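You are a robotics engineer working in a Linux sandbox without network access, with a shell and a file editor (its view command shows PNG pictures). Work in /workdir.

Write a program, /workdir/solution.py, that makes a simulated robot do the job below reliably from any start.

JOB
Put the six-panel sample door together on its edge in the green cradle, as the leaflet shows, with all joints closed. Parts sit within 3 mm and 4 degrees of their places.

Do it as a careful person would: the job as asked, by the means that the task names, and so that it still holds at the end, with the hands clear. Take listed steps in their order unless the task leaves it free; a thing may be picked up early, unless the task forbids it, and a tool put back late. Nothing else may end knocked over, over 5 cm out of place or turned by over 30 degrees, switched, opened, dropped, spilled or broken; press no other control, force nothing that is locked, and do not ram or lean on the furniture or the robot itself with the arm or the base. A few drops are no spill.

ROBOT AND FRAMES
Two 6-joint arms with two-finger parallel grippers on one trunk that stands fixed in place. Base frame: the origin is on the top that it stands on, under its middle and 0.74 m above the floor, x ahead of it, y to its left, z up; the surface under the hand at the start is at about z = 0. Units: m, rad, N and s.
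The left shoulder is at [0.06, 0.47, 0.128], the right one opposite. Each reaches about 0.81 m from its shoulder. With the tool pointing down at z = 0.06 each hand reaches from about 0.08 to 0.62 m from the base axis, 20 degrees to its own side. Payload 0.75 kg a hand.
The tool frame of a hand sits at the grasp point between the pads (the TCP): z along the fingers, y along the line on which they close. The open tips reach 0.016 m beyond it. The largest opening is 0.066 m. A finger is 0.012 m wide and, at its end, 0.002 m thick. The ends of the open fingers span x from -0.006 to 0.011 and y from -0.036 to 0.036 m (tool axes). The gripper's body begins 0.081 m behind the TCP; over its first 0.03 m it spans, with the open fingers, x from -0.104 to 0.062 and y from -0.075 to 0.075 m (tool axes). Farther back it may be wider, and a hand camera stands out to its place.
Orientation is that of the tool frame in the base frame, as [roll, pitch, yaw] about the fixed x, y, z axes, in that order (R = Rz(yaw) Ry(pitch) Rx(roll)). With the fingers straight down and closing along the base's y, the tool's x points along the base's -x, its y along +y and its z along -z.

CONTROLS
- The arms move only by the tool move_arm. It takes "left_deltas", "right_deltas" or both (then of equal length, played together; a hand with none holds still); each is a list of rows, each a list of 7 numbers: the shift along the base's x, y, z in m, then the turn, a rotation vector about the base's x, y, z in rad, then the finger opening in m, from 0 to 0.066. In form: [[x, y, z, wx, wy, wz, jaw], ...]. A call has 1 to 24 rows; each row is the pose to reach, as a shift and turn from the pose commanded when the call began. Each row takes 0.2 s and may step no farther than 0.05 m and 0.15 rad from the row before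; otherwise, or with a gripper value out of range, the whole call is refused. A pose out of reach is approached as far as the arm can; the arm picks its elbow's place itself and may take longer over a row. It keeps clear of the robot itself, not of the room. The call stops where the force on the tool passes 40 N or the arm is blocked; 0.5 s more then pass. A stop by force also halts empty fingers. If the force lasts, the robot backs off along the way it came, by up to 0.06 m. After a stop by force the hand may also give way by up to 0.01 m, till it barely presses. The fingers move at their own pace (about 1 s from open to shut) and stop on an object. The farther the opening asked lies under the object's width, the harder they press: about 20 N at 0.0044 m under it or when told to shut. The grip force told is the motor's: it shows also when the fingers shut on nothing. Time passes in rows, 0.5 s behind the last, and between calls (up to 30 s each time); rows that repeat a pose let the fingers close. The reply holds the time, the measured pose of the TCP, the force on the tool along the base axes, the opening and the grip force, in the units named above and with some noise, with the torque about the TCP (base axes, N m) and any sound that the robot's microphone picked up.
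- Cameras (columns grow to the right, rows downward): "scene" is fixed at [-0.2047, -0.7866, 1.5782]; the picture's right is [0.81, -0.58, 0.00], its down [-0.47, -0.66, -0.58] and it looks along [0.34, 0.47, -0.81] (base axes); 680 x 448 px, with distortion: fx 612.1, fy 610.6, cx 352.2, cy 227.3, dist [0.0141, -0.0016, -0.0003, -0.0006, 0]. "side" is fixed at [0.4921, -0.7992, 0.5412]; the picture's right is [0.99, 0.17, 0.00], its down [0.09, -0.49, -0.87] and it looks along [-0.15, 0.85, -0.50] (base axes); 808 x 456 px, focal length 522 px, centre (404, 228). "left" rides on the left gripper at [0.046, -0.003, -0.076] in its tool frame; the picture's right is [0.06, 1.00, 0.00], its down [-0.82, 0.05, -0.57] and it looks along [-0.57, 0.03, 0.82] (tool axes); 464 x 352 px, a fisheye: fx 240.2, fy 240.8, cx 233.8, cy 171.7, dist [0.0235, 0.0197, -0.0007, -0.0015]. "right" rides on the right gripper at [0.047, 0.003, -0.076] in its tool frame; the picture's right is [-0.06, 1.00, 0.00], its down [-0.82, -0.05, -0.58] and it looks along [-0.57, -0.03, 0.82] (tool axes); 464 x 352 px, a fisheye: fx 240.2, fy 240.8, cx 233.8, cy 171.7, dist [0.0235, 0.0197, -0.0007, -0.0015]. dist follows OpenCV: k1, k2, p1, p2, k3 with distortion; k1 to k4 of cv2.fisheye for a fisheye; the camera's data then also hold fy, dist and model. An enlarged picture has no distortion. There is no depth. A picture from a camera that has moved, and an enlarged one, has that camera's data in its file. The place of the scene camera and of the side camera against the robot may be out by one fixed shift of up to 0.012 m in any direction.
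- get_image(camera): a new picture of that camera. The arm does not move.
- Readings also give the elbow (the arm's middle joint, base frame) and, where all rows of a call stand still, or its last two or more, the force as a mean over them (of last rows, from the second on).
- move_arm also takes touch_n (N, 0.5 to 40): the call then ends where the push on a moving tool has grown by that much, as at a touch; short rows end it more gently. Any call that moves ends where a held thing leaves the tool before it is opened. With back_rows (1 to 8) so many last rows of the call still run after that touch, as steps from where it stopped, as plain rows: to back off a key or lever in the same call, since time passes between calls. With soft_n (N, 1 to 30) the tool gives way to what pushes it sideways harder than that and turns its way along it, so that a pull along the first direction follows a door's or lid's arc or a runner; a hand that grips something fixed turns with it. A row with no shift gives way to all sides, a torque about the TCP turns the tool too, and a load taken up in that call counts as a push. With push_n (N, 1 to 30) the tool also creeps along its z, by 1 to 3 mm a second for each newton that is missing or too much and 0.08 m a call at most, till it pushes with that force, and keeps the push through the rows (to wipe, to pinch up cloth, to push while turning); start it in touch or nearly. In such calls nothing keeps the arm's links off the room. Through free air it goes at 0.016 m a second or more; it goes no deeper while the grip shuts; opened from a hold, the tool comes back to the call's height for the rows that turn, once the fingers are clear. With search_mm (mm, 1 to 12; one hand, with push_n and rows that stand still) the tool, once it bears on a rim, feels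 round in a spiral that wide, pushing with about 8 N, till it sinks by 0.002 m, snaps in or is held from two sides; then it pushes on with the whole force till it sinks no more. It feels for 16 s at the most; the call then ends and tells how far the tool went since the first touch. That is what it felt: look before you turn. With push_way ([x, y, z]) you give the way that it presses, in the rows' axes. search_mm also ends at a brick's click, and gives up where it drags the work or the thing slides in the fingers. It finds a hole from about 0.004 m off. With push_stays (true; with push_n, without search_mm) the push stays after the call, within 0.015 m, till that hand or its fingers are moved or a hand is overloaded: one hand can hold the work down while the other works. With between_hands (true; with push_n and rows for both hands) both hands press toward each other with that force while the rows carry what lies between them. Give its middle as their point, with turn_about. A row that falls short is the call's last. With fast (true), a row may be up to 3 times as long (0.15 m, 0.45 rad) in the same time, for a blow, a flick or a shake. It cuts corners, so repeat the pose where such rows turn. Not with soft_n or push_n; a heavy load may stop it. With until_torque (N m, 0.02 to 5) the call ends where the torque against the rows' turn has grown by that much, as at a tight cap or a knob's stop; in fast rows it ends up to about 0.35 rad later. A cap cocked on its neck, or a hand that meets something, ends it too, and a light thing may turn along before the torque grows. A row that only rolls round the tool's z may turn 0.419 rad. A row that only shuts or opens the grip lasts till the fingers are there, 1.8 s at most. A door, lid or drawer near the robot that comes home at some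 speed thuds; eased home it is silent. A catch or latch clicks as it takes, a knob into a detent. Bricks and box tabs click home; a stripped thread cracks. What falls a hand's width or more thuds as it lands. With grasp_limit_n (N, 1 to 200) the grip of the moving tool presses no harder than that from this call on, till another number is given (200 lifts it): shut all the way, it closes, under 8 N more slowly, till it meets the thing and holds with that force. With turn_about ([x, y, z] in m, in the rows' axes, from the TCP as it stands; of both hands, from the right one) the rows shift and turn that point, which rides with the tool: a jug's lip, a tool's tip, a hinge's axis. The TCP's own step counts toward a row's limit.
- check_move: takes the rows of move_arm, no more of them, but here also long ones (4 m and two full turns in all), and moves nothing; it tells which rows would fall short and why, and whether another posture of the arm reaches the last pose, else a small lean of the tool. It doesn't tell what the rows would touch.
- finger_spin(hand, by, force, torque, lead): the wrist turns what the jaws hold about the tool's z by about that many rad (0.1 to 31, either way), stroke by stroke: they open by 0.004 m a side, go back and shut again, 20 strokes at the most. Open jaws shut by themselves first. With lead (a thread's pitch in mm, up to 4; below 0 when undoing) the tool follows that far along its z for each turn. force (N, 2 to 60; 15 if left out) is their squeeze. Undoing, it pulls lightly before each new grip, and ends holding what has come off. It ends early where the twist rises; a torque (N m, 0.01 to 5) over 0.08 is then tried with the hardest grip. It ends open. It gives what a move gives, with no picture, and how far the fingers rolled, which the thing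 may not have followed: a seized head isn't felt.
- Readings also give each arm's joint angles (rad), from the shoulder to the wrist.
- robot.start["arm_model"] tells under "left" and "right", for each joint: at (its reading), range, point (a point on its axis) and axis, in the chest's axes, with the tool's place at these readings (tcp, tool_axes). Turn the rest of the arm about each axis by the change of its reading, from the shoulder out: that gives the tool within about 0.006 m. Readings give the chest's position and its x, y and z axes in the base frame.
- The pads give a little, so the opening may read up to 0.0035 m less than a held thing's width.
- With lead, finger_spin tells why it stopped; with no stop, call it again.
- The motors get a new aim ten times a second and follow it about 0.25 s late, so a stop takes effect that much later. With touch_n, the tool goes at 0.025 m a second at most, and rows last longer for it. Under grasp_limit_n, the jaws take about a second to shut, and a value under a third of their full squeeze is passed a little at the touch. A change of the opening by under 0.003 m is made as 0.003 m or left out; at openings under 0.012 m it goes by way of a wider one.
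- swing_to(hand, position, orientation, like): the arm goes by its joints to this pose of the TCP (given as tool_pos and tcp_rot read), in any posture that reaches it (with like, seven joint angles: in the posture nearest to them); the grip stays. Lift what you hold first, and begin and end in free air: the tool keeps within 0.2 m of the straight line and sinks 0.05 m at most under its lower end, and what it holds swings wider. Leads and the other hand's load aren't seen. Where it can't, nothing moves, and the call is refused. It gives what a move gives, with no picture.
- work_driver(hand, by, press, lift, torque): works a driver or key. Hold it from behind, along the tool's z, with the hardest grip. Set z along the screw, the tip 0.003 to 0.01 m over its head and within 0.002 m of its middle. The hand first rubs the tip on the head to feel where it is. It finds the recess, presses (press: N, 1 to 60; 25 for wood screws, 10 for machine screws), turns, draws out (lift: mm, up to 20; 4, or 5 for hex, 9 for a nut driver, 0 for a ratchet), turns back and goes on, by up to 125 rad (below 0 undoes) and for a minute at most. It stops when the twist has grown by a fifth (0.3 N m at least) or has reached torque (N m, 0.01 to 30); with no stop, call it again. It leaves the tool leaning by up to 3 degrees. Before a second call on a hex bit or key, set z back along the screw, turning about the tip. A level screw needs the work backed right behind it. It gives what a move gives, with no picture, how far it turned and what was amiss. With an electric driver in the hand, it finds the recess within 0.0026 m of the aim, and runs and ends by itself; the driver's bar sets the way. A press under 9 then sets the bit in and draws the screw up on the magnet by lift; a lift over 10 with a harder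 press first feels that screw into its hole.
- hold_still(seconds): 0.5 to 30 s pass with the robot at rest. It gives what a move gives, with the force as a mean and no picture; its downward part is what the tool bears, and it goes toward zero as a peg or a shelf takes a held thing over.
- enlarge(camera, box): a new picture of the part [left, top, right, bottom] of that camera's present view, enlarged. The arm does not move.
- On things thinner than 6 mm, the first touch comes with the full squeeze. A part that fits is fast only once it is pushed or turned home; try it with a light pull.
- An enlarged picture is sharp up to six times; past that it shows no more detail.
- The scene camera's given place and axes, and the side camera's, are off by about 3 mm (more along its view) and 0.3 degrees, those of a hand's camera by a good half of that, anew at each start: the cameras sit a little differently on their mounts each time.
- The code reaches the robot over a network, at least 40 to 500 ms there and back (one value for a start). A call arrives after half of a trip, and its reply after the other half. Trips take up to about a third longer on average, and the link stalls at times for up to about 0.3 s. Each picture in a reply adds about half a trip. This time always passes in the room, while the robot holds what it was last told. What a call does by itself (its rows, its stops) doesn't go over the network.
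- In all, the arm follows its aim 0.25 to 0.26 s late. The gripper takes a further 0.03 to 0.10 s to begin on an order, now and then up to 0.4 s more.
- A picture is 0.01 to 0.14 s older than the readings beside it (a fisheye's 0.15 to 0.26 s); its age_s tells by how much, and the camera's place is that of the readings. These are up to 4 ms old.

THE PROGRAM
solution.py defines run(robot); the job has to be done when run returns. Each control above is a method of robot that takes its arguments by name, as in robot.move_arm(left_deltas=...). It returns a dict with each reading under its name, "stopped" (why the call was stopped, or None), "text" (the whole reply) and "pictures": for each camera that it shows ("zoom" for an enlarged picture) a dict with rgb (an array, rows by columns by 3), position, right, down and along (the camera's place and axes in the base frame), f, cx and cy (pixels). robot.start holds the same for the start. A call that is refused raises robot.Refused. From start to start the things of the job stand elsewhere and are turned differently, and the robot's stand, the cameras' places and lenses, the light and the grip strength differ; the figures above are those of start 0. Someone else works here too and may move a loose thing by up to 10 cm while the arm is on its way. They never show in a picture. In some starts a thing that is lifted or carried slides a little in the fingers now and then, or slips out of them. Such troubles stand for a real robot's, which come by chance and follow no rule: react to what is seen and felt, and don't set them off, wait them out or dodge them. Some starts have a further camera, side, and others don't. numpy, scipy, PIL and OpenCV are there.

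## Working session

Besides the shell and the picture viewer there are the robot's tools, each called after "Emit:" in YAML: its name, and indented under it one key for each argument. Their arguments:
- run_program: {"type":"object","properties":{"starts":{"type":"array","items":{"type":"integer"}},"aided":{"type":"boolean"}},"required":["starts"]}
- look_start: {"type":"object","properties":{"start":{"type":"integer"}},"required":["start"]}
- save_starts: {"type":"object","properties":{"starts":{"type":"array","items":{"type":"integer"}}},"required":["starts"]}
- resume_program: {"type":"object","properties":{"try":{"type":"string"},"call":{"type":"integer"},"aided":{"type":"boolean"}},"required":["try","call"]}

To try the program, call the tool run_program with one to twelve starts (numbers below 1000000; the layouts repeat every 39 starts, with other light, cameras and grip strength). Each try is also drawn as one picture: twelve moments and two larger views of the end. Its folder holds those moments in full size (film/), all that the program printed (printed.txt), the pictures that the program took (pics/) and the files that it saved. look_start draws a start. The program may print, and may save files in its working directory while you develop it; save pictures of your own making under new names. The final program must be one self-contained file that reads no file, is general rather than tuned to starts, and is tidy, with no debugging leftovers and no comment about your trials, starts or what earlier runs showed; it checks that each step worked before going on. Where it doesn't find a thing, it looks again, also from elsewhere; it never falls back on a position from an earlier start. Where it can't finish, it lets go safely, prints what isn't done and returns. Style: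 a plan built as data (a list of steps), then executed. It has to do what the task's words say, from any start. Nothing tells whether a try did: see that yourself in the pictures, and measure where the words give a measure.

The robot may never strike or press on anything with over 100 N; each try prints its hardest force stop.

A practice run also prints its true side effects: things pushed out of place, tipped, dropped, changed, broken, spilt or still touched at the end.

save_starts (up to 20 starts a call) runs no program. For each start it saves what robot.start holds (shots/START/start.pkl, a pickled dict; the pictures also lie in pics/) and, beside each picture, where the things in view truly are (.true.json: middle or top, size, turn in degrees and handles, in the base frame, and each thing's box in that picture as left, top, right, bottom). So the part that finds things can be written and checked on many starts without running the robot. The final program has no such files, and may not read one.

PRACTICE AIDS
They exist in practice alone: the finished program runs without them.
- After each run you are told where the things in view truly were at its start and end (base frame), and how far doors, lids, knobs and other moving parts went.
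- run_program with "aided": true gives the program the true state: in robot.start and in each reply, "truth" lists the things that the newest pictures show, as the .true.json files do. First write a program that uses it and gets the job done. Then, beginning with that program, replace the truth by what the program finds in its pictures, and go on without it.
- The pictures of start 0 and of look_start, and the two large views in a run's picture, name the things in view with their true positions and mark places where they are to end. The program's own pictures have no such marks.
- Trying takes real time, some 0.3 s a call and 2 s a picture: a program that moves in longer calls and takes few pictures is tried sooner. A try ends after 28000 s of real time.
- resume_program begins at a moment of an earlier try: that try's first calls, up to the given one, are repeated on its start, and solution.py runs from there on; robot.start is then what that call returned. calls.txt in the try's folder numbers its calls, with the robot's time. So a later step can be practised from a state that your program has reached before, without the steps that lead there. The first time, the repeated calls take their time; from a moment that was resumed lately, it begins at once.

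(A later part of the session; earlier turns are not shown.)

View /workdir/runs/032_start41/film.png

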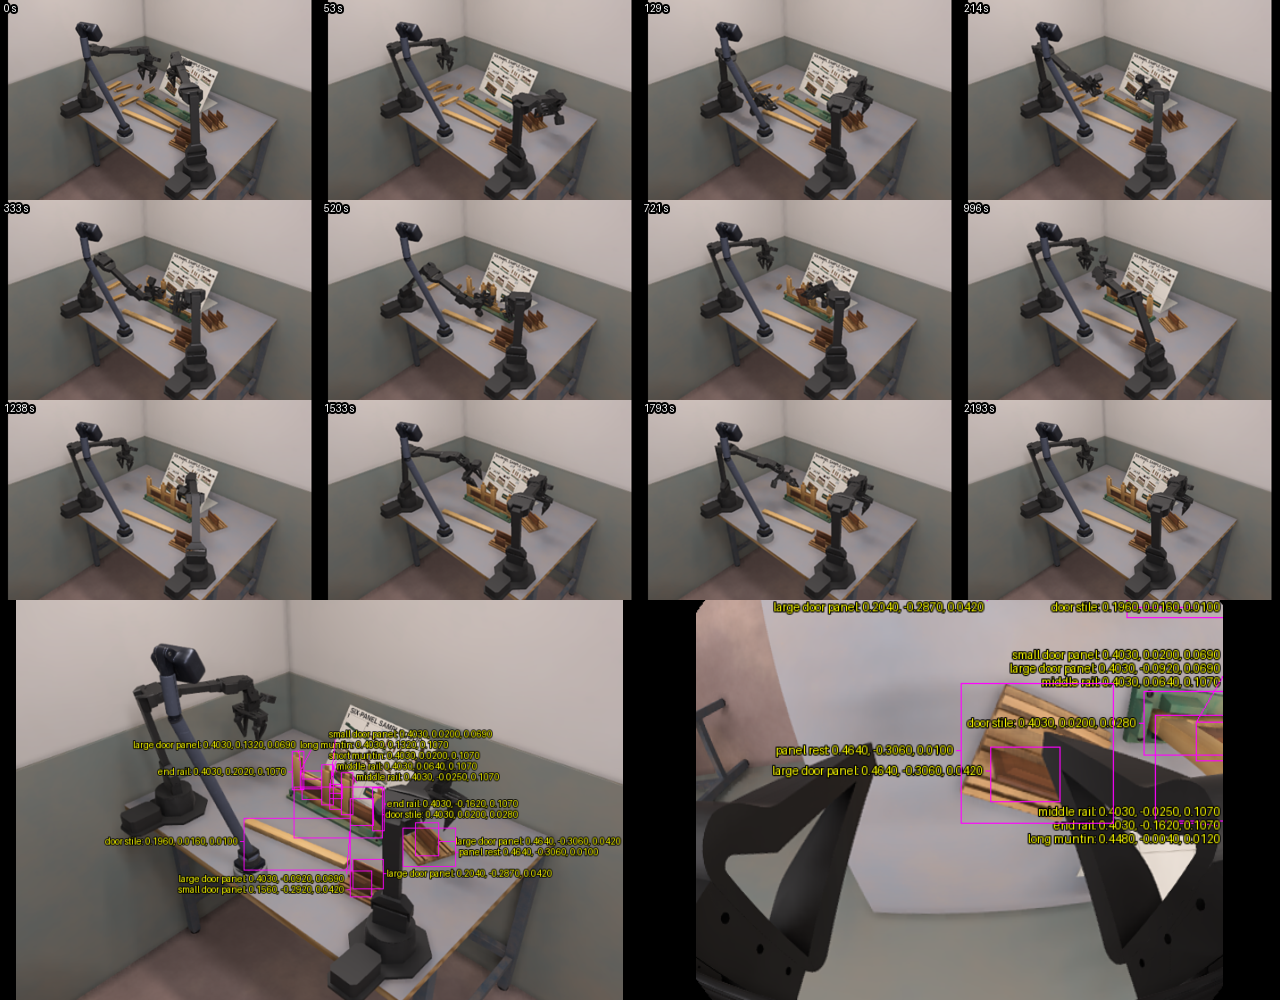

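```bash
cd /workdir; cat src/80_plan.py src/85_steps.py src/90_bench.py
```

```text
# ---------------------------------------------------------------- grips and hand-overs

JAW_ROOM = 12 * MM                      # jaws open by this much more than a part is wide
BACK = 0.045                            # a hand comes in and leaves along its axis by this much
HAND_OVER_COST = 4.0
GRIP = np.dtype([("frame", float, (4, 4)), ("width", float), ("cost", float)])

# Where a part may be held: its faces (half sizes, mm), how far from its middle, and the axes that jaws close along.
FACES = {"stile": ((200, 10, 16), 30, (1, 2)),
         "end rail": ((18, 10, 63), 50, (0, 1)), "middle rail": ((16, 10, 63), 50, (0, 1)),
         "long muntin": ((51.5, 10, 12), 40, (1, 2)), "short muntin": ((27.5, 10, 12), 40, (1, 2)),
         "large panel": ((40.5, 7, 14), 40, (1,)), "small panel": ((16.5, 7, 14), 40, (1,))}
RIMS = ((32, 11, 32.1), 24, (2,))        # a panel that lies flat can only be taken by its long edges


@functools.cache
def all_grips(kind, faces=None):
    """Poses of the tool in a part's axes. It costs to hold with little of the pads or far from the middle."""
    half, lever, axes = faces or FACES[kind]
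    half, grips = np.array(half) * MM, []
    pad = np.array(list(itertools.product(np.linspace(-6, 6, 5), [0], np.linspace(-8, 8, 7)))) * MM
    for axis in axes:
        closing, first = np.eye(3)[axis], np.eye(3)[axis - 1]
        reach = np.minimum(half - 5 * MM, lever * MM) * (1 - closing)
        spots = np.unique(list(itertools.product(*np.linspace(-reach, reach, 5).T)), axis=0)
        for angle, side in itertools.product(range(0, 360, 10), (1, -1)):
            approach = turn(closing * angle * DEG) @ first
            tool = np.c_[np.cross(side * closing, approach), side * closing, approach]
            bare = (np.abs(spots[:, None] + pad @ tool.T) > half).any(2).mean(1)
            costs = 4 * bare + (np.linalg.norm(spots, axis=1) / (lever * MM)) ** 2
            grips += [(pose(spot - tool @ PAD, tool), 2 * half[axis], cost) for spot, cost in zip(spots, costs)]
    grips = np.array(grips, GRIP).view(np.recarray)
    return grips[Boxes.join([PALM.boxes, LENS.boxes]).at(grips.frame).clearance(SHAPES[kind].boxes) > 10 * MM]


def present_grip(part):
    frame = inverse(part.frame)
    return np.array([(frame, 2 * part.shape.high[np.abs(frame[:3, 1]).argmax()], 0)], GRIP).view(np.recarray)


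def is_tight(width):
    return width + JAW_ROOM > WIDE


def priced(grips, costs):
    """Those of the grips that are possible, with more costs added."""
    grips = grips.copy()
    grips.cost += costs
    return grips[np.isfinite(grips.cost)]


@dataclass(frozen=True)
class Leeway:
    """What has to be left free: room around the hand (m), at the joints' ends (rad) and above the door (m)."""
    room: float
    joints: float
    above: float


PLANNED, AS_HELD = Leeway(3 * MM, 0.07, 0.03), Leeway(1.5 * MM, 0.0, 0.01)      # no grip comes out quite as planned


def tightness(clearance, least):
    return np.where(clearance > least, 2 * np.exp((least - np.maximum(clearance, least)) / (2.5 * MM)), np.inf)


def pairings(held, taken):
    """For each pair of grips the cost of handing over from one to the other and going on with that."""
    room = np.zeros((len(held), len(taken)))
    for (i, grip), width in itertools.product(enumerate(held), np.unique(taken.width)):
        chosen = taken.width == width
        room[i, chosen] = hand_boxes(width + JAW_ROOM).at(taken.frame[chosen]).clearance(
            hand_boxes(min(grip.width + JAW_ROOM, WIDE)).at(grip.frame), 0.02)
    return HAND_OVER_COST + tightness(room / 2, 3.5 * MM) + taken.cost


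def levelled(shape, frame):
    """The nearest pose in which a shape lies square on the table."""
    axis = np.abs(frame[2, :3]).argmax()
    up = frame[:3, axis] * np.sign(frame[2, axis])
    return pose([*frame[:2, 3], shape.high[axis]], turn(unit(np.cross(up, EZ)) * np.arccos(min(up[2], 1))) @ frame[:3, :3])


def drawn_back(tools, by=BACK):
    return tools @ pose(-by * EZ)


@dataclass
class Choice:
    """How to hold a part and, if it has to change hands, where and with which grip the other hand takes it."""
    cost: float
    hand: str = None
    grip: np.record = None
    meeting: np.ndarray = None
    next_grip: np.record = None


@dataclass
class Shove:
    """A push with the tips of shut fingers."""
    cost: float
    hand: str = None
    tool: np.ndarray = None     # where it begins, in the part's axes
    way: np.ndarray = None
    far: float = 0              # the part goes
    slack: float = 0            # the fingers go before they touch it


class Planner:
    """Finds the cheapest way to get a part to a goal that it enters from above, past some gates."""

    def __init__(self, belief, part, goal, gates):
        self.belief, self.part, self.goal, self.gates = belief, part, goal, gates
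        self.space = {hand: Space(belief, hand, [part], other_arm=False) for hand in HANDS}
        self.onward = functools.cache(self.onward)

    def reach(self, hand, tools, widths, leeway=PLANNED):
        """The strain and the clearance of a hand at some poses, be it open or shut on the part."""
        angles, strain = self.belief.solve(hand, tools, leeway.joints)
        clearance = np.full(len(tools), -1.0)
        for width in np.unique(widths):
            chosen = np.isfinite(strain) & (widths == width)
            if chosen.any():
                clearance[chosen] = np.min([self.space[hand].clearance(angles[chosen], opening)
                                            for opening in {width, width and min(width + JAW_ROOM, WIDE)}], axis=0)
        return strain, clearance

    def picks(self, hand, frame):
        """The grips with which a hand can take the part from this pose and lift it."""
        flat = family(self.part.kind) == "panel" and abs(frame[2, 1]) > 0.85
        grips = all_grips(self.part.kind, RIMS if flat else None)
        strain, clearance = self.reach(hand, frame @ grips.frame, grips.width)
        grips = priced(grips, np.where(clearance > 2.2 * MM, strain, np.inf))
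        for up, back, least in ((6 * MM, 0, 2 * MM), (0, BACK, 6 * MM), (BACK, 0, 6 * MM)):
            strain, clearance = self.reach(hand, drawn_back(shifted(frame, up * EZ) @ grips.frame, back), grips.width)
            grips = priced(grips, 0.2 * strain + tightness(clearance, least))
        return grips

    def fits(self, hand, frames, widths, leeway=PLANNED):
        """For each grip the cost of fitting the part with it, and how high above its goal the hand must let go."""
        costs, let_go = np.zeros(len(frames)), np.full(len(frames), np.inf)
        going = np.flatnonzero(~is_tight(widths))
        entered = max(self.gates.min() - 0.014, 0)
        for rise in np.r_[self.gates.max() + leeway.above, np.linspace(entered, 0, 1 + int(np.ceil(entered / 0.004)))]:
            strain, clearance = self.reach(hand, shifted(self.goal, rise * EZ) @ frames[going], widths[going], leeway)
            if rise >= entered:
                costs[going] += 0.7 * strain + 0.5 * tightness(clearance, leeway.room)
            going = going[clearance > leeway.room]
            let_go[going] = rise
        return costs + let_go / 0.02 + (let_go / 0.025) ** 2, let_go

    def best_fits(self, hand, grips, leeway=PLANNED):
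        """For each grip the least cost of fitting the part, the half turn that gives it, and the height to let go at."""
        turns = np.array(alike(self.part.kind))
        costs, let_go = np.stack([self.fits(hand, turned @ grips.frame, grips.width, leeway) for turned in turns], 1)
        best = costs.argmin(0), np.arange(len(grips))
        return costs[best], turns[best[0]], let_go[best]

    def some(self, costs, count):
        """The indices of some low costs, not only of the lowest."""
        return np.argsort(costs - 0.6 * self.belief.random.gumbel(size=len(costs)))[:min(count, np.isfinite(costs).sum())]

    def onward(self, hand, hand_overs):
        """Grips of a hand, with the cost of fitting the part after so many hand-overs."""
        grips = all_grips(self.part.kind)
        if hand_overs:
            held, costs, _ = self.meetings(hand, grips, self.onward(other(hand), hand_overs - 1))
            return priced(held, costs.min((0, 2), initial=np.inf))
        grips = priced(grips, self.fits(hand, grips.frame, grips.width)[0])
        grips = grips[self.some(grips.cost, 24)]
        twins = [np.rec.fromarrays([turned @ grips.frame, grips.width, grips.cost], GRIP) for turned in alike(self.part.kind)]
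        return np.concatenate(twins).view(np.recarray)

    def meetings(self, giver, held, taken):
        """Some of the giver's grips, the cost of each hand-over to the others and of all after it, and the part's poses."""
        random = self.belief.random
        held = held[self.some(held.cost, 150)]
        pairs = pairings(held, taken)
        best = self.some(held.cost + pairs.min(1, initial=np.inf), 40)
        held, pairs = held[best], pairs[best]
        frames = random_poses(random, random.uniform([0.18, -0.08, 0.11], [0.38, 0.08, 0.33], (1500, 3)))
        frames = frames[self.part.shape.boxes.at(frames).clearance(self.space[giver].boxes) > 0.035]
        strains = []
        for hand, grips in ((giver, held), (other(giver), taken)):
            tools = frames[:, None] @ grips.frame
            strain = sum(self.belief.solve(hand, drawn_back(tools, back), PLANNED.joints)[1] for back in (0, BACK + 0.02))
            upward, height = np.maximum(tools[..., 2, 2] + 0.3, 0), tools[..., 2, 3] - 0.18
            palm = drawn_back(tools, 0.11)[..., 2, 3] - 0.075 * np.abs(tools[..., 2, 1])
            strains.append(np.where(palm > 0.07, 0.5 * strain + 2 * upward + 3 * height, np.inf).astype(np.float32))
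        return held, strains[0][:, :, None] + strains[1][:, None] + pairs.astype(np.float32), frames

    def can_meet(self, giver, meeting, held, taken):
        bodies = []
        for hand, grip in ((giver, held), (other(giver), taken)):
            angles = self.belief.solve(hand, np.array([meeting @ grip.frame, drawn_back(meeting @ grip.frame)]))[0]
            if self.space[hand].clearance(angles, grip.width + JAW_ROOM).min() < 0.025:
                return False
            bodies.append([self.space[hand].body(hand, at, grip.width + JAW_ROOM) for at in angles])
        return min(a.clearance(b)[0] for a, b in itertools.product(*bodies)) > 7 * MM

    def choose(self, hand, grips, best, leeway=PLANNED):
        """The best choice among these grips of a hand, if it beats the best so far."""
        if not len(grips):
            return best
        many = grips[self.some(grips.cost, 200)]
        costs = many.cost + self.best_fits(hand, many, leeway)[0]
        if costs.min() < best.cost:
            best = Choice(costs.min(), hand, many[costs.argmin()])
        for hand_overs in (1, 2):
            if best.cost < grips.cost.min() + (HAND_OVER_COST + 2) * hand_overs + 2:
                break
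            taken = self.onward(other(hand), hand_overs - 1)
            held, costs, frames = self.meetings(hand, grips, taken)
            costs += held.cost[:, None].astype(np.float32)
            for _ in range(60 if costs.size else 0):
                m, i, j = np.unravel_index(costs.argmin(), costs.shape)
                if costs[m, i, j] >= best.cost:
                    break
                if self.can_meet(hand, frames[m], held[i], taken[j]):
                    best = Choice(costs[m, i, j], hand, held[i], frames[m], taken[j])
                costs[m] = np.inf
        return best

    def pushes(self, hand, way, stops):
        """For each stop along a way that a shut hand can push the part to, the best push."""
        random, part, count = self.belief.random, self.part, 2400
        across, along = np.cross(EZ, way), way @ part.frame[:3, :3] + 1e-6
        aside = random.uniform(-0.8, 0.8, count) * (random.random(count) < 0.5)
        aside *= np.abs(across @ part.frame[:3, :3]) @ part.shape.high
        depths = part.shape.high / np.abs(along) + np.outer(aside, across @ part.frame[:3, :3] / along)     # of its faces
        gaps, leans = random.uniform(0.01, 0.03, count), random.normal(0, 0.45, (count, 3)) * [1, 1, 0]
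        tips = part.frame[:3, 3] + np.outer(aside, across) - np.outer(depths.min(1) + gaps, way)
        tips[:, 2] = np.maximum(tips[:, 2] - random.uniform(0, 0.008, count), 5 * MM)
        axes = Rotation.from_rotvec(leans) * Rotation.from_rotvec(random.uniform(0, 2 * np.pi, (count, 1)) * EZ)
        tools = poses(tips, axes.as_matrix() @ DOWNWARD) @ pose(-TIP)
        costs = 2 * (leans ** 2).sum(1) + 100 * gaps + 60 * (1 - np.abs(along[depths.argmin(1)])) + 1000 * np.abs(aside)
        costs += tightness(hand_boxes(0).at(tools).clearance(part.shape.boxes.at(part.frame)), 3 * MM)

        def effort(shifts, opening):
            strain, clearance = self.reach(hand, poses(shifts, np.eye(3)) @ tools,
                                           np.where(np.isfinite(costs), opening, np.nan), AS_HELD)
            return strain + tightness(clearance, 2 * MM)

        costs += effort([0 * EZ], 0)
        costs += effort([BACK * EZ], WIDE)
        for stop in stops:
            costs += effort(np.outer(gaps + stop - 0.008, way), 0) / len(stops)
            best = costs.argmin()
            if costs[best] == np.inf:
                return
            yield Shove(costs[best], hand, inverse(part.frame) @ tools[best], way, stop, gaps[best] - 0.008)

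    def shove(self):
        """The best push over the table, toward a spot where the part can be taken."""
        part, best, stops = self.part, Shove(np.inf), np.arange(21) * 0.02
        around = surroundings(self.belief, [thing for thing in self.belief.things if thing is not part])
        for angle in range(0, 360, 15):
            way = turn(angle * DEG * EZ) @ unit(self.goal[:3, 0] * [1, 1, 0])
            frames = poses(np.outer(stops, way), np.eye(3)) @ part.frame
            room = np.minimum(part.shape.boxes.at(frames).clearance(around, 0.08),
                              np.minimum(frames[:, 0, 3] - 0.08, frames[:, 1, 3] + 0.55))       # the table's edges
            free = np.cumprod(room[1:] > min(room[0], 8 * MM) - 1.5 * MM - 0.02 * stops[1:]).sum()
            pushes = [push for hand in HANDS if free for push in self.pushes(hand, way, stops[1:1 + min(free, 6)])]
            for end in range(free, 0, -2) if pushes else ():
                push = min((push for push in pushes if push.far <= stops[end]), key=lambda push: push.cost - 150 * push.far)
                ease = min(self.picks(hand, levelled(part.shape, frames[end])).cost.min(initial=25) for hand in HANDS)
                reach = min(np.linalg.norm(chain.shoulder - frames[end, :3, 3]) for chain in self.belief.chain.values())
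                cost = (0.3 * push.cost + ease - 60 * room[end] + 15 * abs(reach - 0.42) + 25 * stops[end] - 15 * push.far
                        + 0.5 * self.belief.random.normal())
                if cost < best.cost:
                    best = replace(push, cost=cost)
        return best


# ---------------------------------------------------------------- the leaflet's steps

@dataclass
class Gate:
    """Where a part may catch on its way down into the door."""
    height: float           # above its place
    play: np.ndarray        # how far out of line it may be there, along the door and through it
    lead: int = 0           # which end goes past it first, if it is too tight for both at once: -1 left, 1 right


@dataclass
class Step:
    name: str
    kind: str
    place: np.ndarray       # in the cradle's axes
    gates: list             # from the top down
    mates: tuple            # the steps whose parts guide it in


def leaflet_steps():
    steps = []

    def add(name, kind, x, z, gates, mates=(), turned=np.eye(4)):
        gates = [Gate(gate[0] * MM, np.array(gate[1:3]) * MM, *gate[3:]) for gate in gates]
        steps.append(Step(name, kind, pose([x * MM, 0, z * MM]) @ turned, gates, tuple(mates)))

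    rails = {"left end rail": -END_RAIL_X, "left middle rail": -MIDDLE_RAIL_X,
             "right middle rail": MIDDLE_RAIL_X, "right end rail": END_RAIL_X}
    bays = list(zip(("left", "middle", "right"), (-BAY_X, 0, BAY_X), itertools.pairwise(rails)))
    tenon, end_tenon = [(20, 4, 2), (13, 2, 3)], [(20, 2.2, 2), (13, 2, 3)]

    add("bottom stile", "stile", 0, 28, [(21, 5, 2.8), (18, 3, 4)])
    for name, x in rails.items():
        kind = name.split(maxsplit=1)[1]
        add(name, kind, x, 107, end_tenon if kind == "end rail" else tenon, ["bottom stile"], spin(EZ, 180 * (x > 0)))
    for bay, x, mates in bays:
        add(f"lower {bay} panel", "large panel" if x else "small panel", x, 69.5,
            [(152.5, 3, 2.5), (132.5, 2.5, 1.4)], mates)
    for bay, x, mates in bays:
        add(f"{bay} muntin", "long muntin" if x else "short muntin", x, 107,
            [(88, 3.5, 2.5), (75, 2, 3, -1 if x < 0 else 1), (68.3, 2.5, 2)], mates)
    for bay, x, mates in bays:
        add(f"upper {bay} panel", "large panel" if x else "small panel", x, 144.5,
            [(77.5, 3, 2.5), (57.5, 2.5, 1.4)], mates)
    add("top stile", "stile", 0, 186, end_tenon, rails, spin(EX, 180))
    return steps


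PLAN = leaflet_steps()


# ---------------------------------------------------------------- getting about and looking

UNSEEN = Boxes.around([block((100, 800), 600, (0, 80)), block((460, 800), 400, (0, 130)),
                       block((520, 800), 400, (0, 270))])       # kept clear of until the table has been seen


class Bench:
    """Both arms, the belief, and the parts that are in the door so far."""

    def __init__(self, robot):
        self.belief = Belief(robot.start)
        self.arms = {hand: Arm(robot, self.belief, hand) for hand in HANDS}
        self.placed = {}
        self.unseen = [UNSEEN]

    @property
    def door(self):
        return self.belief.only("cradle")

    @property
    def held(self):
        return self.belief.held_by("left") or self.belief.held_by("right")

    def loose_parts(self, kind=None):
        return [thing for thing in self.belief.things
                if thing.kind in PARTS and thing not in self.placed.values() and kind in (None, thing.kind)]

    def goal(self, step):
        """A step's place, shifted as far as the parts that guide it in stand off theirs."""
        goal = self.door.frame @ step.place
        shifts = [np.zeros(3)] * (not step.mates)
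        for mate in (self.placed[name] for name in step.mates):
            meant = self.door.frame @ mate.place
            joint = carry(inverse(meant), goal[:3, 3] + step.gates[-1].height * EZ)
            joint = np.clip(joint, mate.shape.low, mate.shape.high)
            shifts.append(carry(mate.frame, joint) - carry(meant, joint))
        return shifted(goal, np.mean(shifts, axis=0) * [1, 1, 0])

    def steady(self):
        """Rails that nothing pushes on stand upright in their places."""
        for thing in self.placed.values():
            if family(thing.kind) == "rail":
                self.belief.put(thing, self.door, thing.place, SEATED["rail"])

    def planner(self, step, part):
        return Planner(self.belief, part, self.goal(step), np.array([gate.height for gate in step.gates]))

    def space(self, hand, **options):
        return Space(self.belief, hand, also=self.unseen, **options)

    def nearer_hand(self, point):
        return min(HANDS, key=lambda hand: np.linalg.norm(self.belief.chain[hand].shoulder - point))

    def go(self, hand, angles):
        arm = self.arms[hand]
        corners = np.vstack([arm.angles, self.space(hand).route(angles)])
        stopped = arm.follow(np.vstack([np.linspace(a, b, 12)[1:] for a, b in itertools.pairwise(corners)]))
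        if stopped:
            raise Trouble(f"the {hand} arm was stopped on its way: {stopped}")

    def go_to(self, hand, tool):
        self.go(hand, self.belief.solve(hand, tool)[0])

    def park(self, hand):
        """Takes a hand out of the other's way."""
        side = 1 if hand == "left" else -1
        tools = [pose([x, side * y, z], DOWNWARD) for x in (0.36, 0.42) for y in (0.33, 0.39) for z in (0.2, 0.25)]
        angles, strain = self.belief.solve(hand, np.array(tools))
        best = angles[np.argmin(strain - 200 * self.space(hand, other_arm=False).present(angles))]
        if np.abs(best - self.arms[hand].angles).max() > 0.3:
            self.go(hand, best)

    def withdraw(self, hand):
        """Draws a hand straight away from what is near it: back, upward or in between."""
        arm, space = self.arms[hand], self.space(hand)

        def merit(goal):
            path = arm.line(goal)
            clearance = space.present(path)
            strain = self.belief.solve(hand, goal)[1]
            return clearance.min() * 10 + clearance[-1] - min(strain, 50) * MM

        ways = unit(np.array([-arm.tool[:3, 2] * back + EZ * (1 - back) for back in (0, 0.4, 0.6, 1)]))
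        arm.slide(max((shifted(arm.tool, way * far) for way in ways for far in (0.03, 0.065, 0.11)), key=merit), 0.5,
                  free=False)

    def back_off(self):
        for hand in HANDS:
            if self.space(hand).present(self.arms[hand].angles)[0] < 0.015:
                self.withdraw(hand)

    def face(self, hand, points, way, space=None, **options):
        """Brings a hand's camera to see some points. Tells whether it could."""
        for angles in (space or self.space(hand)).viewpoints(points, way, **options)[:3]:
            try:
                self.go(hand, angles)
                return True
            except NoWay:
                continue
        return False

    def face_door(self, hand, points, slant=0.25, space=None):
        """Brings a hand's camera before the door, looking at a slant toward the other arm's side."""
        way = self.door.frame[:3, 1] + [0, -slant * np.sign(self.belief.chain[hand].shoulder[1]), -0.45]
        return any(self.face(hand, points, way, space, within=within, far=(0.18, far))
                   for within, far in ((13, 0.32), (25, 0.38), (40, 0.45)))

    def look(self, hand, points=None):
        return self.belief.see(self.arms[hand].picture(points))

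    def look_at(self, hand, part):
        """Takes in a new picture, which has to show a part and its loose neighbours where they are believed to be."""
        for thing, share in self.look(hand).items():
            near = np.linalg.norm(gap(self.belief.frame(thing), self.belief.frame(part))[:3]) < 0.15
            if share < (0.45 if thing is part else 0.2 * (near and thing in self.loose_parts())):
                raise Lost(thing)


def near_piece(kind, frame, hand, around=0.0):
    """Corners around a part, or around a stile's end on a hand's side."""
    corners = SHAPES[kind].corners.copy()
    if kind == "stile":
        side = np.sign(frame[1, 0]) * (1 if hand == "left" else -1)
        corners[:, 0] = side * (0.145 + 0.055 * np.sign(corners[:, 0]))
    return np.maximum(carry(frame, corners + np.sign(corners - corners.mean(0)) * [around, 0, around]), [-9, -9, 0.015])
```

```bash
cd /workdir; cat src/91_find.py src/92_take.py src/95_job.py
```

```text
# ---------------------------------------------------------------- looking for things

# Points of the table and the ways to look at them.
SURVEY = {"left": [((0.40, 0.05), (0.5, -0.6)), ((0.36, 0.10), (-0.25, -0.25)), ((0.17, 0.2), (-0.35, -0.3)),
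                   ((0.32, 0.36), (-0.3, 0.35)), ((0.30, 0.45), (0.1, 0.5)), ((0.55, 0.45), (0.6, 0.3)),
                   ((0.53, 0.17), (0.6, 0)), ((0.35, 0.3), (0, -0.6))],
          "right": [((0.40, 0), (0.5, 0.6)), ((0.33, -0.08), (-0.3, 0.25)), ((0.27, -0.33), (-0.3, -0.1)),
                    ((0.5, -0.3), (0.6, -0.1)), ((0.53, -0.1), (0.5, 0.1)), ((0.4, -0.28), (0, 0.6))]}


def take_views(bench, hand, sights, within=8, far=(0.28, 0.36)):
    views = []
    bench.park(other(hand))
    for point, way in sights:
        if bench.face(hand, np.array([[*point, 0][:3]]), [*way, -1], within=within, far=far):
            views.append(View(bench.belief, bench.arms[hand].picture()))
    return views


def view_spot(bench, spot, sides, far):
    """Views of a spot from some sides, given in degrees from the side of the nearer arm."""
    hand = bench.nearer_hand(spot)
    away = 0.45 * unit((spot - bench.belief.chain[hand].shoulder) * [1, 1, 0])
    return take_views(bench, hand, [(spot, (turn(side * DEG * EZ) @ away)[:2]) for side in sides], 13, far)


def track_down(bench, search):
    """Takes a close look at wood that nothing accounts for, until no part is lacking."""
    for wood, kinds in MADE_OF.items():
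        for spot in Outlines(bench.belief, search.views, wood).spots() if bench.belief.lacking(kinds) else []:
            if bench.belief.lacking(kinds):
                search.views += view_spot(bench, spot, (-100, 0, 100), (0.2, 0.3))
                search.review()
                search.stray(wood, spot)


def survey(bench):
    """Looks the whole table over for whatever is lacking, twice if need be."""
    belief = bench.belief
    for _ in range(2):
        aside = belief.random.normal(0, 0.03, 2) * bool(belief.things)
        search = Search(belief, [view for hand in HANDS for view in take_views(
            bench, hand, [(point + aside, way) for point, way in SURVEY[hand]])])
        if not (belief.count("cradle") or search.cradle()):
            continue
        if bench.placed:
            search.review()
            search.rests()
        else:
            search.first_pass()
            for spot in Outlines(belief, search.views, OAK).spots()[:len(belief.lacking()) + 2]:
                search.views += view_spot(bench, spot, (-45, 45), (0.26, 0.34))
            search.second_pass()
        track_down(bench, search)
        if not belief.lacking():
            break
    if belief.lacking(["cradle", "leaflet"]):
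        raise Trouble("not found: " + ", ".join(belief.lacking()))
    bench.unseen = []


def find_in_door(bench, step):
    """Looks for a step's part anywhere on its way into the door."""
    goal, top, views = bench.goal(step), step.gates[0].height, []
    for hand, slant in itertools.product(HANDS, (0.1, 0.7)):
        points = near_piece(step.kind, goal, hand)
        bench.park(other(hand))
        if bench.face_door(hand, np.vstack([points, points + top * EZ]), slant):
            views.append(View(bench.belief, bench.arms[hand].picture()))
    rises = np.arange(0, top + 0.006, 0.006)
    search = Search(bench.belief, views, [(step.kind, shifted(goal, rise * EZ)) for rise in rises])
    search.review()
    return search.stray(SHAPES[step.kind].material[0], goal[:3, 3] + top / 3 * EZ)


def find_in_hand(bench, part):
    """Looks with both cameras how a part sits in the fingers. Tells whether that is clear."""
    watcher = other(part.holder)
    bench.belief.loosen_grip(part, 10, 20)
    support = bench.look(part.holder).get(part, 0)
    points = carry(bench.belief.frame(part), part.shape.corners)
    if bench.face(watcher, points, unit(points.mean(0) - bench.belief.camera(watcher)[:3, 3]), within=40, far=(0.2, 0.3)):
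        bench.belief.loosen_grip(part, 10, 5)
        support = bench.look(watcher).get(part, support)
    return support > 0.55


def relocate(bench, step, part):
    """Looks for a part that is not where it was: there, in the door, nearby, and at last anywhere."""
    if part.holder:
        if find_in_hand(bench, part):
            return
        put_down(bench, part)
    belief, spot = bench.belief, part.frame[:3, 3] * [1, 1, 0]
    bench.back_off()
    belief.remove(part)
    for hand, arm in bench.arms.items():
        if arm.jaw < WIDE and not belief.held_by(hand):
            arm.set_jaw(WIDE)
    bench.unseen = [Boxes.around([block(130, 130, (0, 80))]).at(pose(spot))]
    at_door = part.kind == step.kind and np.linalg.norm((spot - bench.goal(step)[:3, 3])[:2]) < 0.04
    if not (at_door and find_in_door(bench, step)):
        search = Search(belief, view_spot(bench, spot, (-110, 0, 110), (0.3, 0.4)), [(part.kind, part.frame)])
        search.review()
        track_down(bench, search)
    if belief.lacking():
        survey(bench)
    bench.unseen = []


def stripes(bench, part, axis, side):
    """The greatest step in brightness across one side of a part; None if that side cannot be seen."""
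    hand, length = bench.nearer_hand(part.frame[:3, 3]), np.eye(3)[2 - axis]
    middle = side * part.shape.high[axis] * np.eye(3)[axis]
    if part.kind == "stile":        # between its mortises
        middle += BAY_X * MM * EX * np.sign(part.frame[1, 0] * bench.belief.chain[hand].shoulder[1])
    patch = middle + (np.linspace(-25, 25, 25)[:, None, None] * length + np.linspace(-7, 7, 15)[:, None] * EY) * MM
    points = carry(part.frame, patch).reshape(-1, 3)
    outward = side * part.frame[:3, axis]
    bench.park(other(hand))
    if outward[2] < -0.5 or not bench.face(hand, points[::31], -outward - EZ, within=12, far=(0.15, 0.22)):
        return None
    bench.look_at(hand, part)
    picture = bench.arms[hand].picture(points)
    local = carry(inverse(bench.belief.camera(hand)) @ part.frame, patch)
    profile = np.log(picture.colours(picture.project(local)).mean((0, 2)))
    steps = profile[2:] - profile[:-2]
    return np.abs(steps - np.median(steps)).max()


def find_groove(bench, part):
    """Makes sure on which side a part has its groove, if it has only one. Tells whether that is known."""
    if part.kind in ALIKE and not part.groove_seen:
        axis, unclear = (2 if part.kind == "stile" else 0), 0.11
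        here = stripes(bench, part, axis, 1) or unclear
        there = here < 2 * unclear and (stripes(bench, part, axis, -1) or unclear)
        if there > here:
            bench.belief.turn_over(part, spin(EY, 180))
        part.groove_seen = there != here
    return part.groove_seen or part.kind not in ALIKE


# ---------------------------------------------------------------- taking parts

def choose_part(bench, step):
    """The part for a step that is in the door's way, or else the easiest to fit, and how to take it."""
    door = Boxes.around([block(205, 20, (0, 300))]).at(bench.door.frame)
    for _ in range(5):
        best, chosen, parts = Choice(np.inf), None, bench.loose_parts(step.kind)
        parts = [part for part in parts if part.shape.boxes.at(part.frame).clearance(door)[0] < 0] or parts
        for part in parts:
            if find_groove(bench, part):
                planner = bench.planner(step, part)
                for hand in HANDS:
                    choice = planner.choose(hand, planner.picks(hand, part.frame), best)
                    if choice is not best:
                        best, chosen = choice, part
        if chosen:
            return chosen, best
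        push, part = min(((bench.planner(step, part).shove(), part) for part in parts),
                         key=lambda pair: pair[0].cost, default=(Shove(np.inf), None))
        if not push.hand:
            break
        shove(bench, part, push)
        relocate(bench, step, part)
    raise Trouble(f"no {step.kind} lies so that it can be taken and fitted")


def shove(bench, part, push):
    """Pushes a part over the table with the fingertips."""
    arm = bench.arms[push.hand]
    bench.park(other(push.hand))
    bench.go_to(push.hand, shifted(part.frame @ push.tool, BACK * EZ))
    bench.look_at(push.hand, part)
    arm.set_jaw(0)
    start = part.frame @ push.tool
    arm.slide(shifted(start, 0.02 * EZ))
    arm.settle(shifted(start, 0.02 * EZ), spread(2, 3), pose(TIP))
    arm.slide(start, 0.3, free=False)
    arm.slide(shifted(start, (push.slack + push.far) * push.way), 0.2, free=False)
    arm.slide(shifted(arm.tool, 0.06 * EZ - 0.01 * push.way), free=False)
    part.frame = shifted(part.frame, push.far * push.way)


def straddle(bench, hand, part, tool):
    """For jaws hardly wider than a part: one finger eases it along, so that the other comes down just beside it."""
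    def leaning(way, out, degrees):
        tip = carry(tool, TIP) + way * WIDE / 2
        return pose(tip + out * way) @ spin(unit(np.cross(EZ, way)), degrees) @ pose(-tip) @ tool

    def room(way):
        angles, strain = bench.belief.solve(hand, leaning(way, 4 * MM, 11))
        return bench.space(hand, without=[part]).present(angles)[0] - min(strain, 50) * MM

    way = max(tool[:3, 1], -tool[:3, 1], key=room)
    for up, out, degrees, pace in ((20, 4, 11, 0.4), (0, 4, 11, 0.2), (0, -2.5, 11, 0.06), (0, -5, 0, 0.12)):
        bench.arms[hand].slide(shifted(leaning(way, out * MM, degrees), up * MM * EZ), pace, free=False)
    part.frame = shifted(part.frame, -4 * MM * way)
    bench.belief.loosen_thing(part, spread((2, 2, 0.3), (0.5, 0.5, 2)))


def grasp(bench, hand, part, grip):
    """Closes in on a part by sight and shuts the jaws on it."""
    arm, belief = bench.arms[hand], bench.belief

    def target(back):
        return drawn_back(belief.frame(part) @ grip.frame, back)

    arm.set_jaw(WIDE)
    bench.go_to(hand, target(BACK + 0.02))
    belief.loosen_thing(part, spread((2.5, 2.5, 0.3), (0.5, 0.5, 1)))
    bench.look_at(hand, part)
    arm.set_jaw(grip.width + JAW_ROOM)
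    try:
        arm.slide(target(0.028), 0.6)
        bench.look_at(hand, part)
        arm.settle(target(0.024), spread(2, 1.5), pose(PAD))
        if is_tight(grip.width):
            straddle(bench, hand, part, target(0))
        else:
            arm.slide(target(0), 0.3, free=False)
        bench.look_at(hand, part)
        if np.linalg.norm(gap(target(0), arm.tool)[:3]) > 6 * MM:
            raise Lost(part)
        arm.settle(target(0), spread(1.5, 1.5), pose(PAD), tries=2)
        arm.set_jaw(0)
        if abs(arm.opening - grip.width) > 3.5 * MM:
            raise Lost(part)
    except Lost:
        arm.set_jaw(grip.width + JAW_ROOM)
        arm.slide(drawn_back(arm.tool, BACK + 0.02), free=False)
        raise
    belief.note_grasp(part, hand)


def let_go(bench, hand):
    arm = bench.arms[hand]
    arm.set_jaw(arm.opening + JAW_ROOM)
    bench.withdraw(hand)


def check_held(bench, part):
    """Sees how far a part has slid in the fingers."""
    bench.belief.loosen_grip(part, 1, 2)
    bench.look(part.holder)


def pick(bench, part, choice):
    arm = bench.arms[choice.hand]
    bench.park(other(choice.hand))
    grasp(bench, choice.hand, part, choice.grip)
    for _ in range(5):
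        if stopped := arm.slide(shifted(arm.tool, BACK * EZ), free=False):
            raise Trouble(f"the {part.kind} cannot be lifted: {stopped}")
        if bench.space(choice.hand).present(arm.angles)[0] > 4 * MM:
            break
    check_held(bench, part)


def hand_over(bench, part, choice):
    giver, taker = part.holder, other(part.holder)
    bench.park(taker)
    bench.go_to(giver, choice.meeting @ inverse(part.frame))
    check_held(bench, part)
    grasp(bench, taker, part, choice.next_grip)
    let_go(bench, giver)
    check_held(bench, part)
    bench.park(giver)


def bring_to_hand(bench, step, part):
    """Hands a part over until it is held so that it can be fitted. Failing that, lays it down to be taken anew."""
    for _ in range(4):
        choice = bench.planner(step, part).choose(part.holder, present_grip(part), Choice(np.inf), AS_HELD)
        if choice.hand is None:
            break
        if choice.meeting is None:
            return
        hand_over(bench, part, choice)
    put_down(bench, part)
    raise Trouble(f"the {step.name} is not held so that it can be fitted")


def put_down(bench, part):
    """Lays a held part on a free spot of the table."""
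    hand, belief = part.holder, bench.belief
    places = belief.random.uniform([0.15, -0.5], [0.65, 0.5], (4000, 2))
    frames = pose(MM * EZ) @ resting_poses(belief.random, part.kind, places)
    angles, strain = belief.solve(hand, frames @ inverse(part.frame))
    others = surroundings(belief, [thing for thing in belief.things if thing is not part])
    room = bench.space(hand, other_arm=False).clearance(angles, belief.opening[hand] + JAW_ROOM)
    cost = strain + tightness(room, 2 * MM) + 50 * frames[:, 2, 3] + tightness(part.shape.boxes.at(frames).clearance(others), 0.02)
    if cost.min() == np.inf:
        raise Trouble(f"there is no free spot for the {part.kind}")
    bench.park(other(hand))
    bench.go_to(hand, shifted(frames[cost.argmin()], BACK * EZ) @ inverse(part.frame))
    check_held(bench, part)
    bench.arms[hand].slide(frames[cost.argmin()] @ inverse(part.frame), 0.2, free=False)
    belief.hand_to(part, None)
    belief.loosen_thing(part, spread((2, 2, 1), 2))
    let_go(bench, hand)


# ---------------------------------------------------------------- the job

def lying_in_place(bench, step):
    """A loose part that has come to lie in a step's place, if there is one."""
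    for part, turned in itertools.product(bench.loose_parts(step.kind), alike(step.kind)):
        off = carry(part.frame, part.shape.corners) - carry(bench.door.frame @ step.place @ turned, part.shape.corners)
        if not part.holder and np.abs(off).max() < 2.5 * MM:
            part.place = step.place @ turned
            return part
    return None


def advance(bench, step):
    """One go at a step, from whatever state it is in."""
    if bench.belief.lacking(["leaflet"]) or not bench.loose_parts(step.kind):
        survey(bench)
    part = lying_in_place(bench, step)
    if part is None:
        part = bench.held
        if part is None:
            part, choice = choose_part(bench, step)
            pick(bench, part, choice)
        bring_to_hand(bench, step, part)
        fitting = Fitting(bench, step, part)
        fitting.run()
        if not is_seated(bench, part, fitting.watcher):
            raise Lost(part)
    bench.belief.tie(part, bench.door, part.place, SEATED[family(part.kind)])
    bench.placed[step.name] = part


def start_afresh(bench, step):
    """Lays down what is held and looks anew for the parts that a step can use."""
    if bench.held:
        put_down(bench, bench.held)
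    for part in bench.loose_parts(step.kind):
        if part in bench.belief.things:
            relocate(bench, step, part)


def carry_out(bench, step, goes=12):
    """Works on a step until its part is seen in its place."""
    trouble, setbacks = None, 0
    for _ in range(goes):
        try:
            if isinstance(trouble, Lost):
                relocate(bench, step, trouble.part)
            elif trouble:
                bench.back_off()
                setbacks += 1
                if setbacks % 2 == 0 or bench.held and not find_in_hand(bench, bench.held):
                    start_afresh(bench, step)
            return advance(bench, step)
        except Trouble as caught:
            trouble = caught
            print(f"{step.name}: {trouble}")
    raise trouble


def check_door(bench):
    """Looks whether every part still shows in its place, with each hand's camera on its own half."""
    support = dict.fromkeys(bench.placed.values(), 0.0)
    for hand, _ in itertools.product(HANDS * 2, range(2)):
        if min(support.values()) < 0.5:
            points = [carry(part.frame, part.shape.corners) for part, share in support.items() if share < 0.5]
            points = min(points, key=lambda corners: np.linalg.norm(corners.mean(0) - bench.belief.chain[hand].shoulder))
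            bench.park(other(hand))
            bench.face_door(hand, points)
            for part, share in bench.look(hand).items():
                if part in support:
                    support[part] = max(support[part], share)
    return [name for name, part in bench.placed.items() if support[part] < 0.5]


def clear_away(bench):
    """Lays down what is held and takes both hands off the work."""
    for _ in range(3):
        try:
            bench.back_off()
            if bench.held:
                put_down(bench, bench.held)
            for hand in HANDS:
                bench.park(hand)
            return
        except Trouble as trouble:
            print(trouble)


def run(robot):
    bench, doubtful = Bench(robot), []
    try:
        for step in PLAN:
            carry_out(bench, step)
        doubtful = check_door(bench)
    except Trouble as trouble:
        print(f"Giving up: {trouble}")
    finally:
        clear_away(bench)
    undone = [step.name for step in PLAN if step.name not in bench.placed] + doubtful
    print("Not seen in place: " + ", ".join(undone) if undone else "The door is together.")
```

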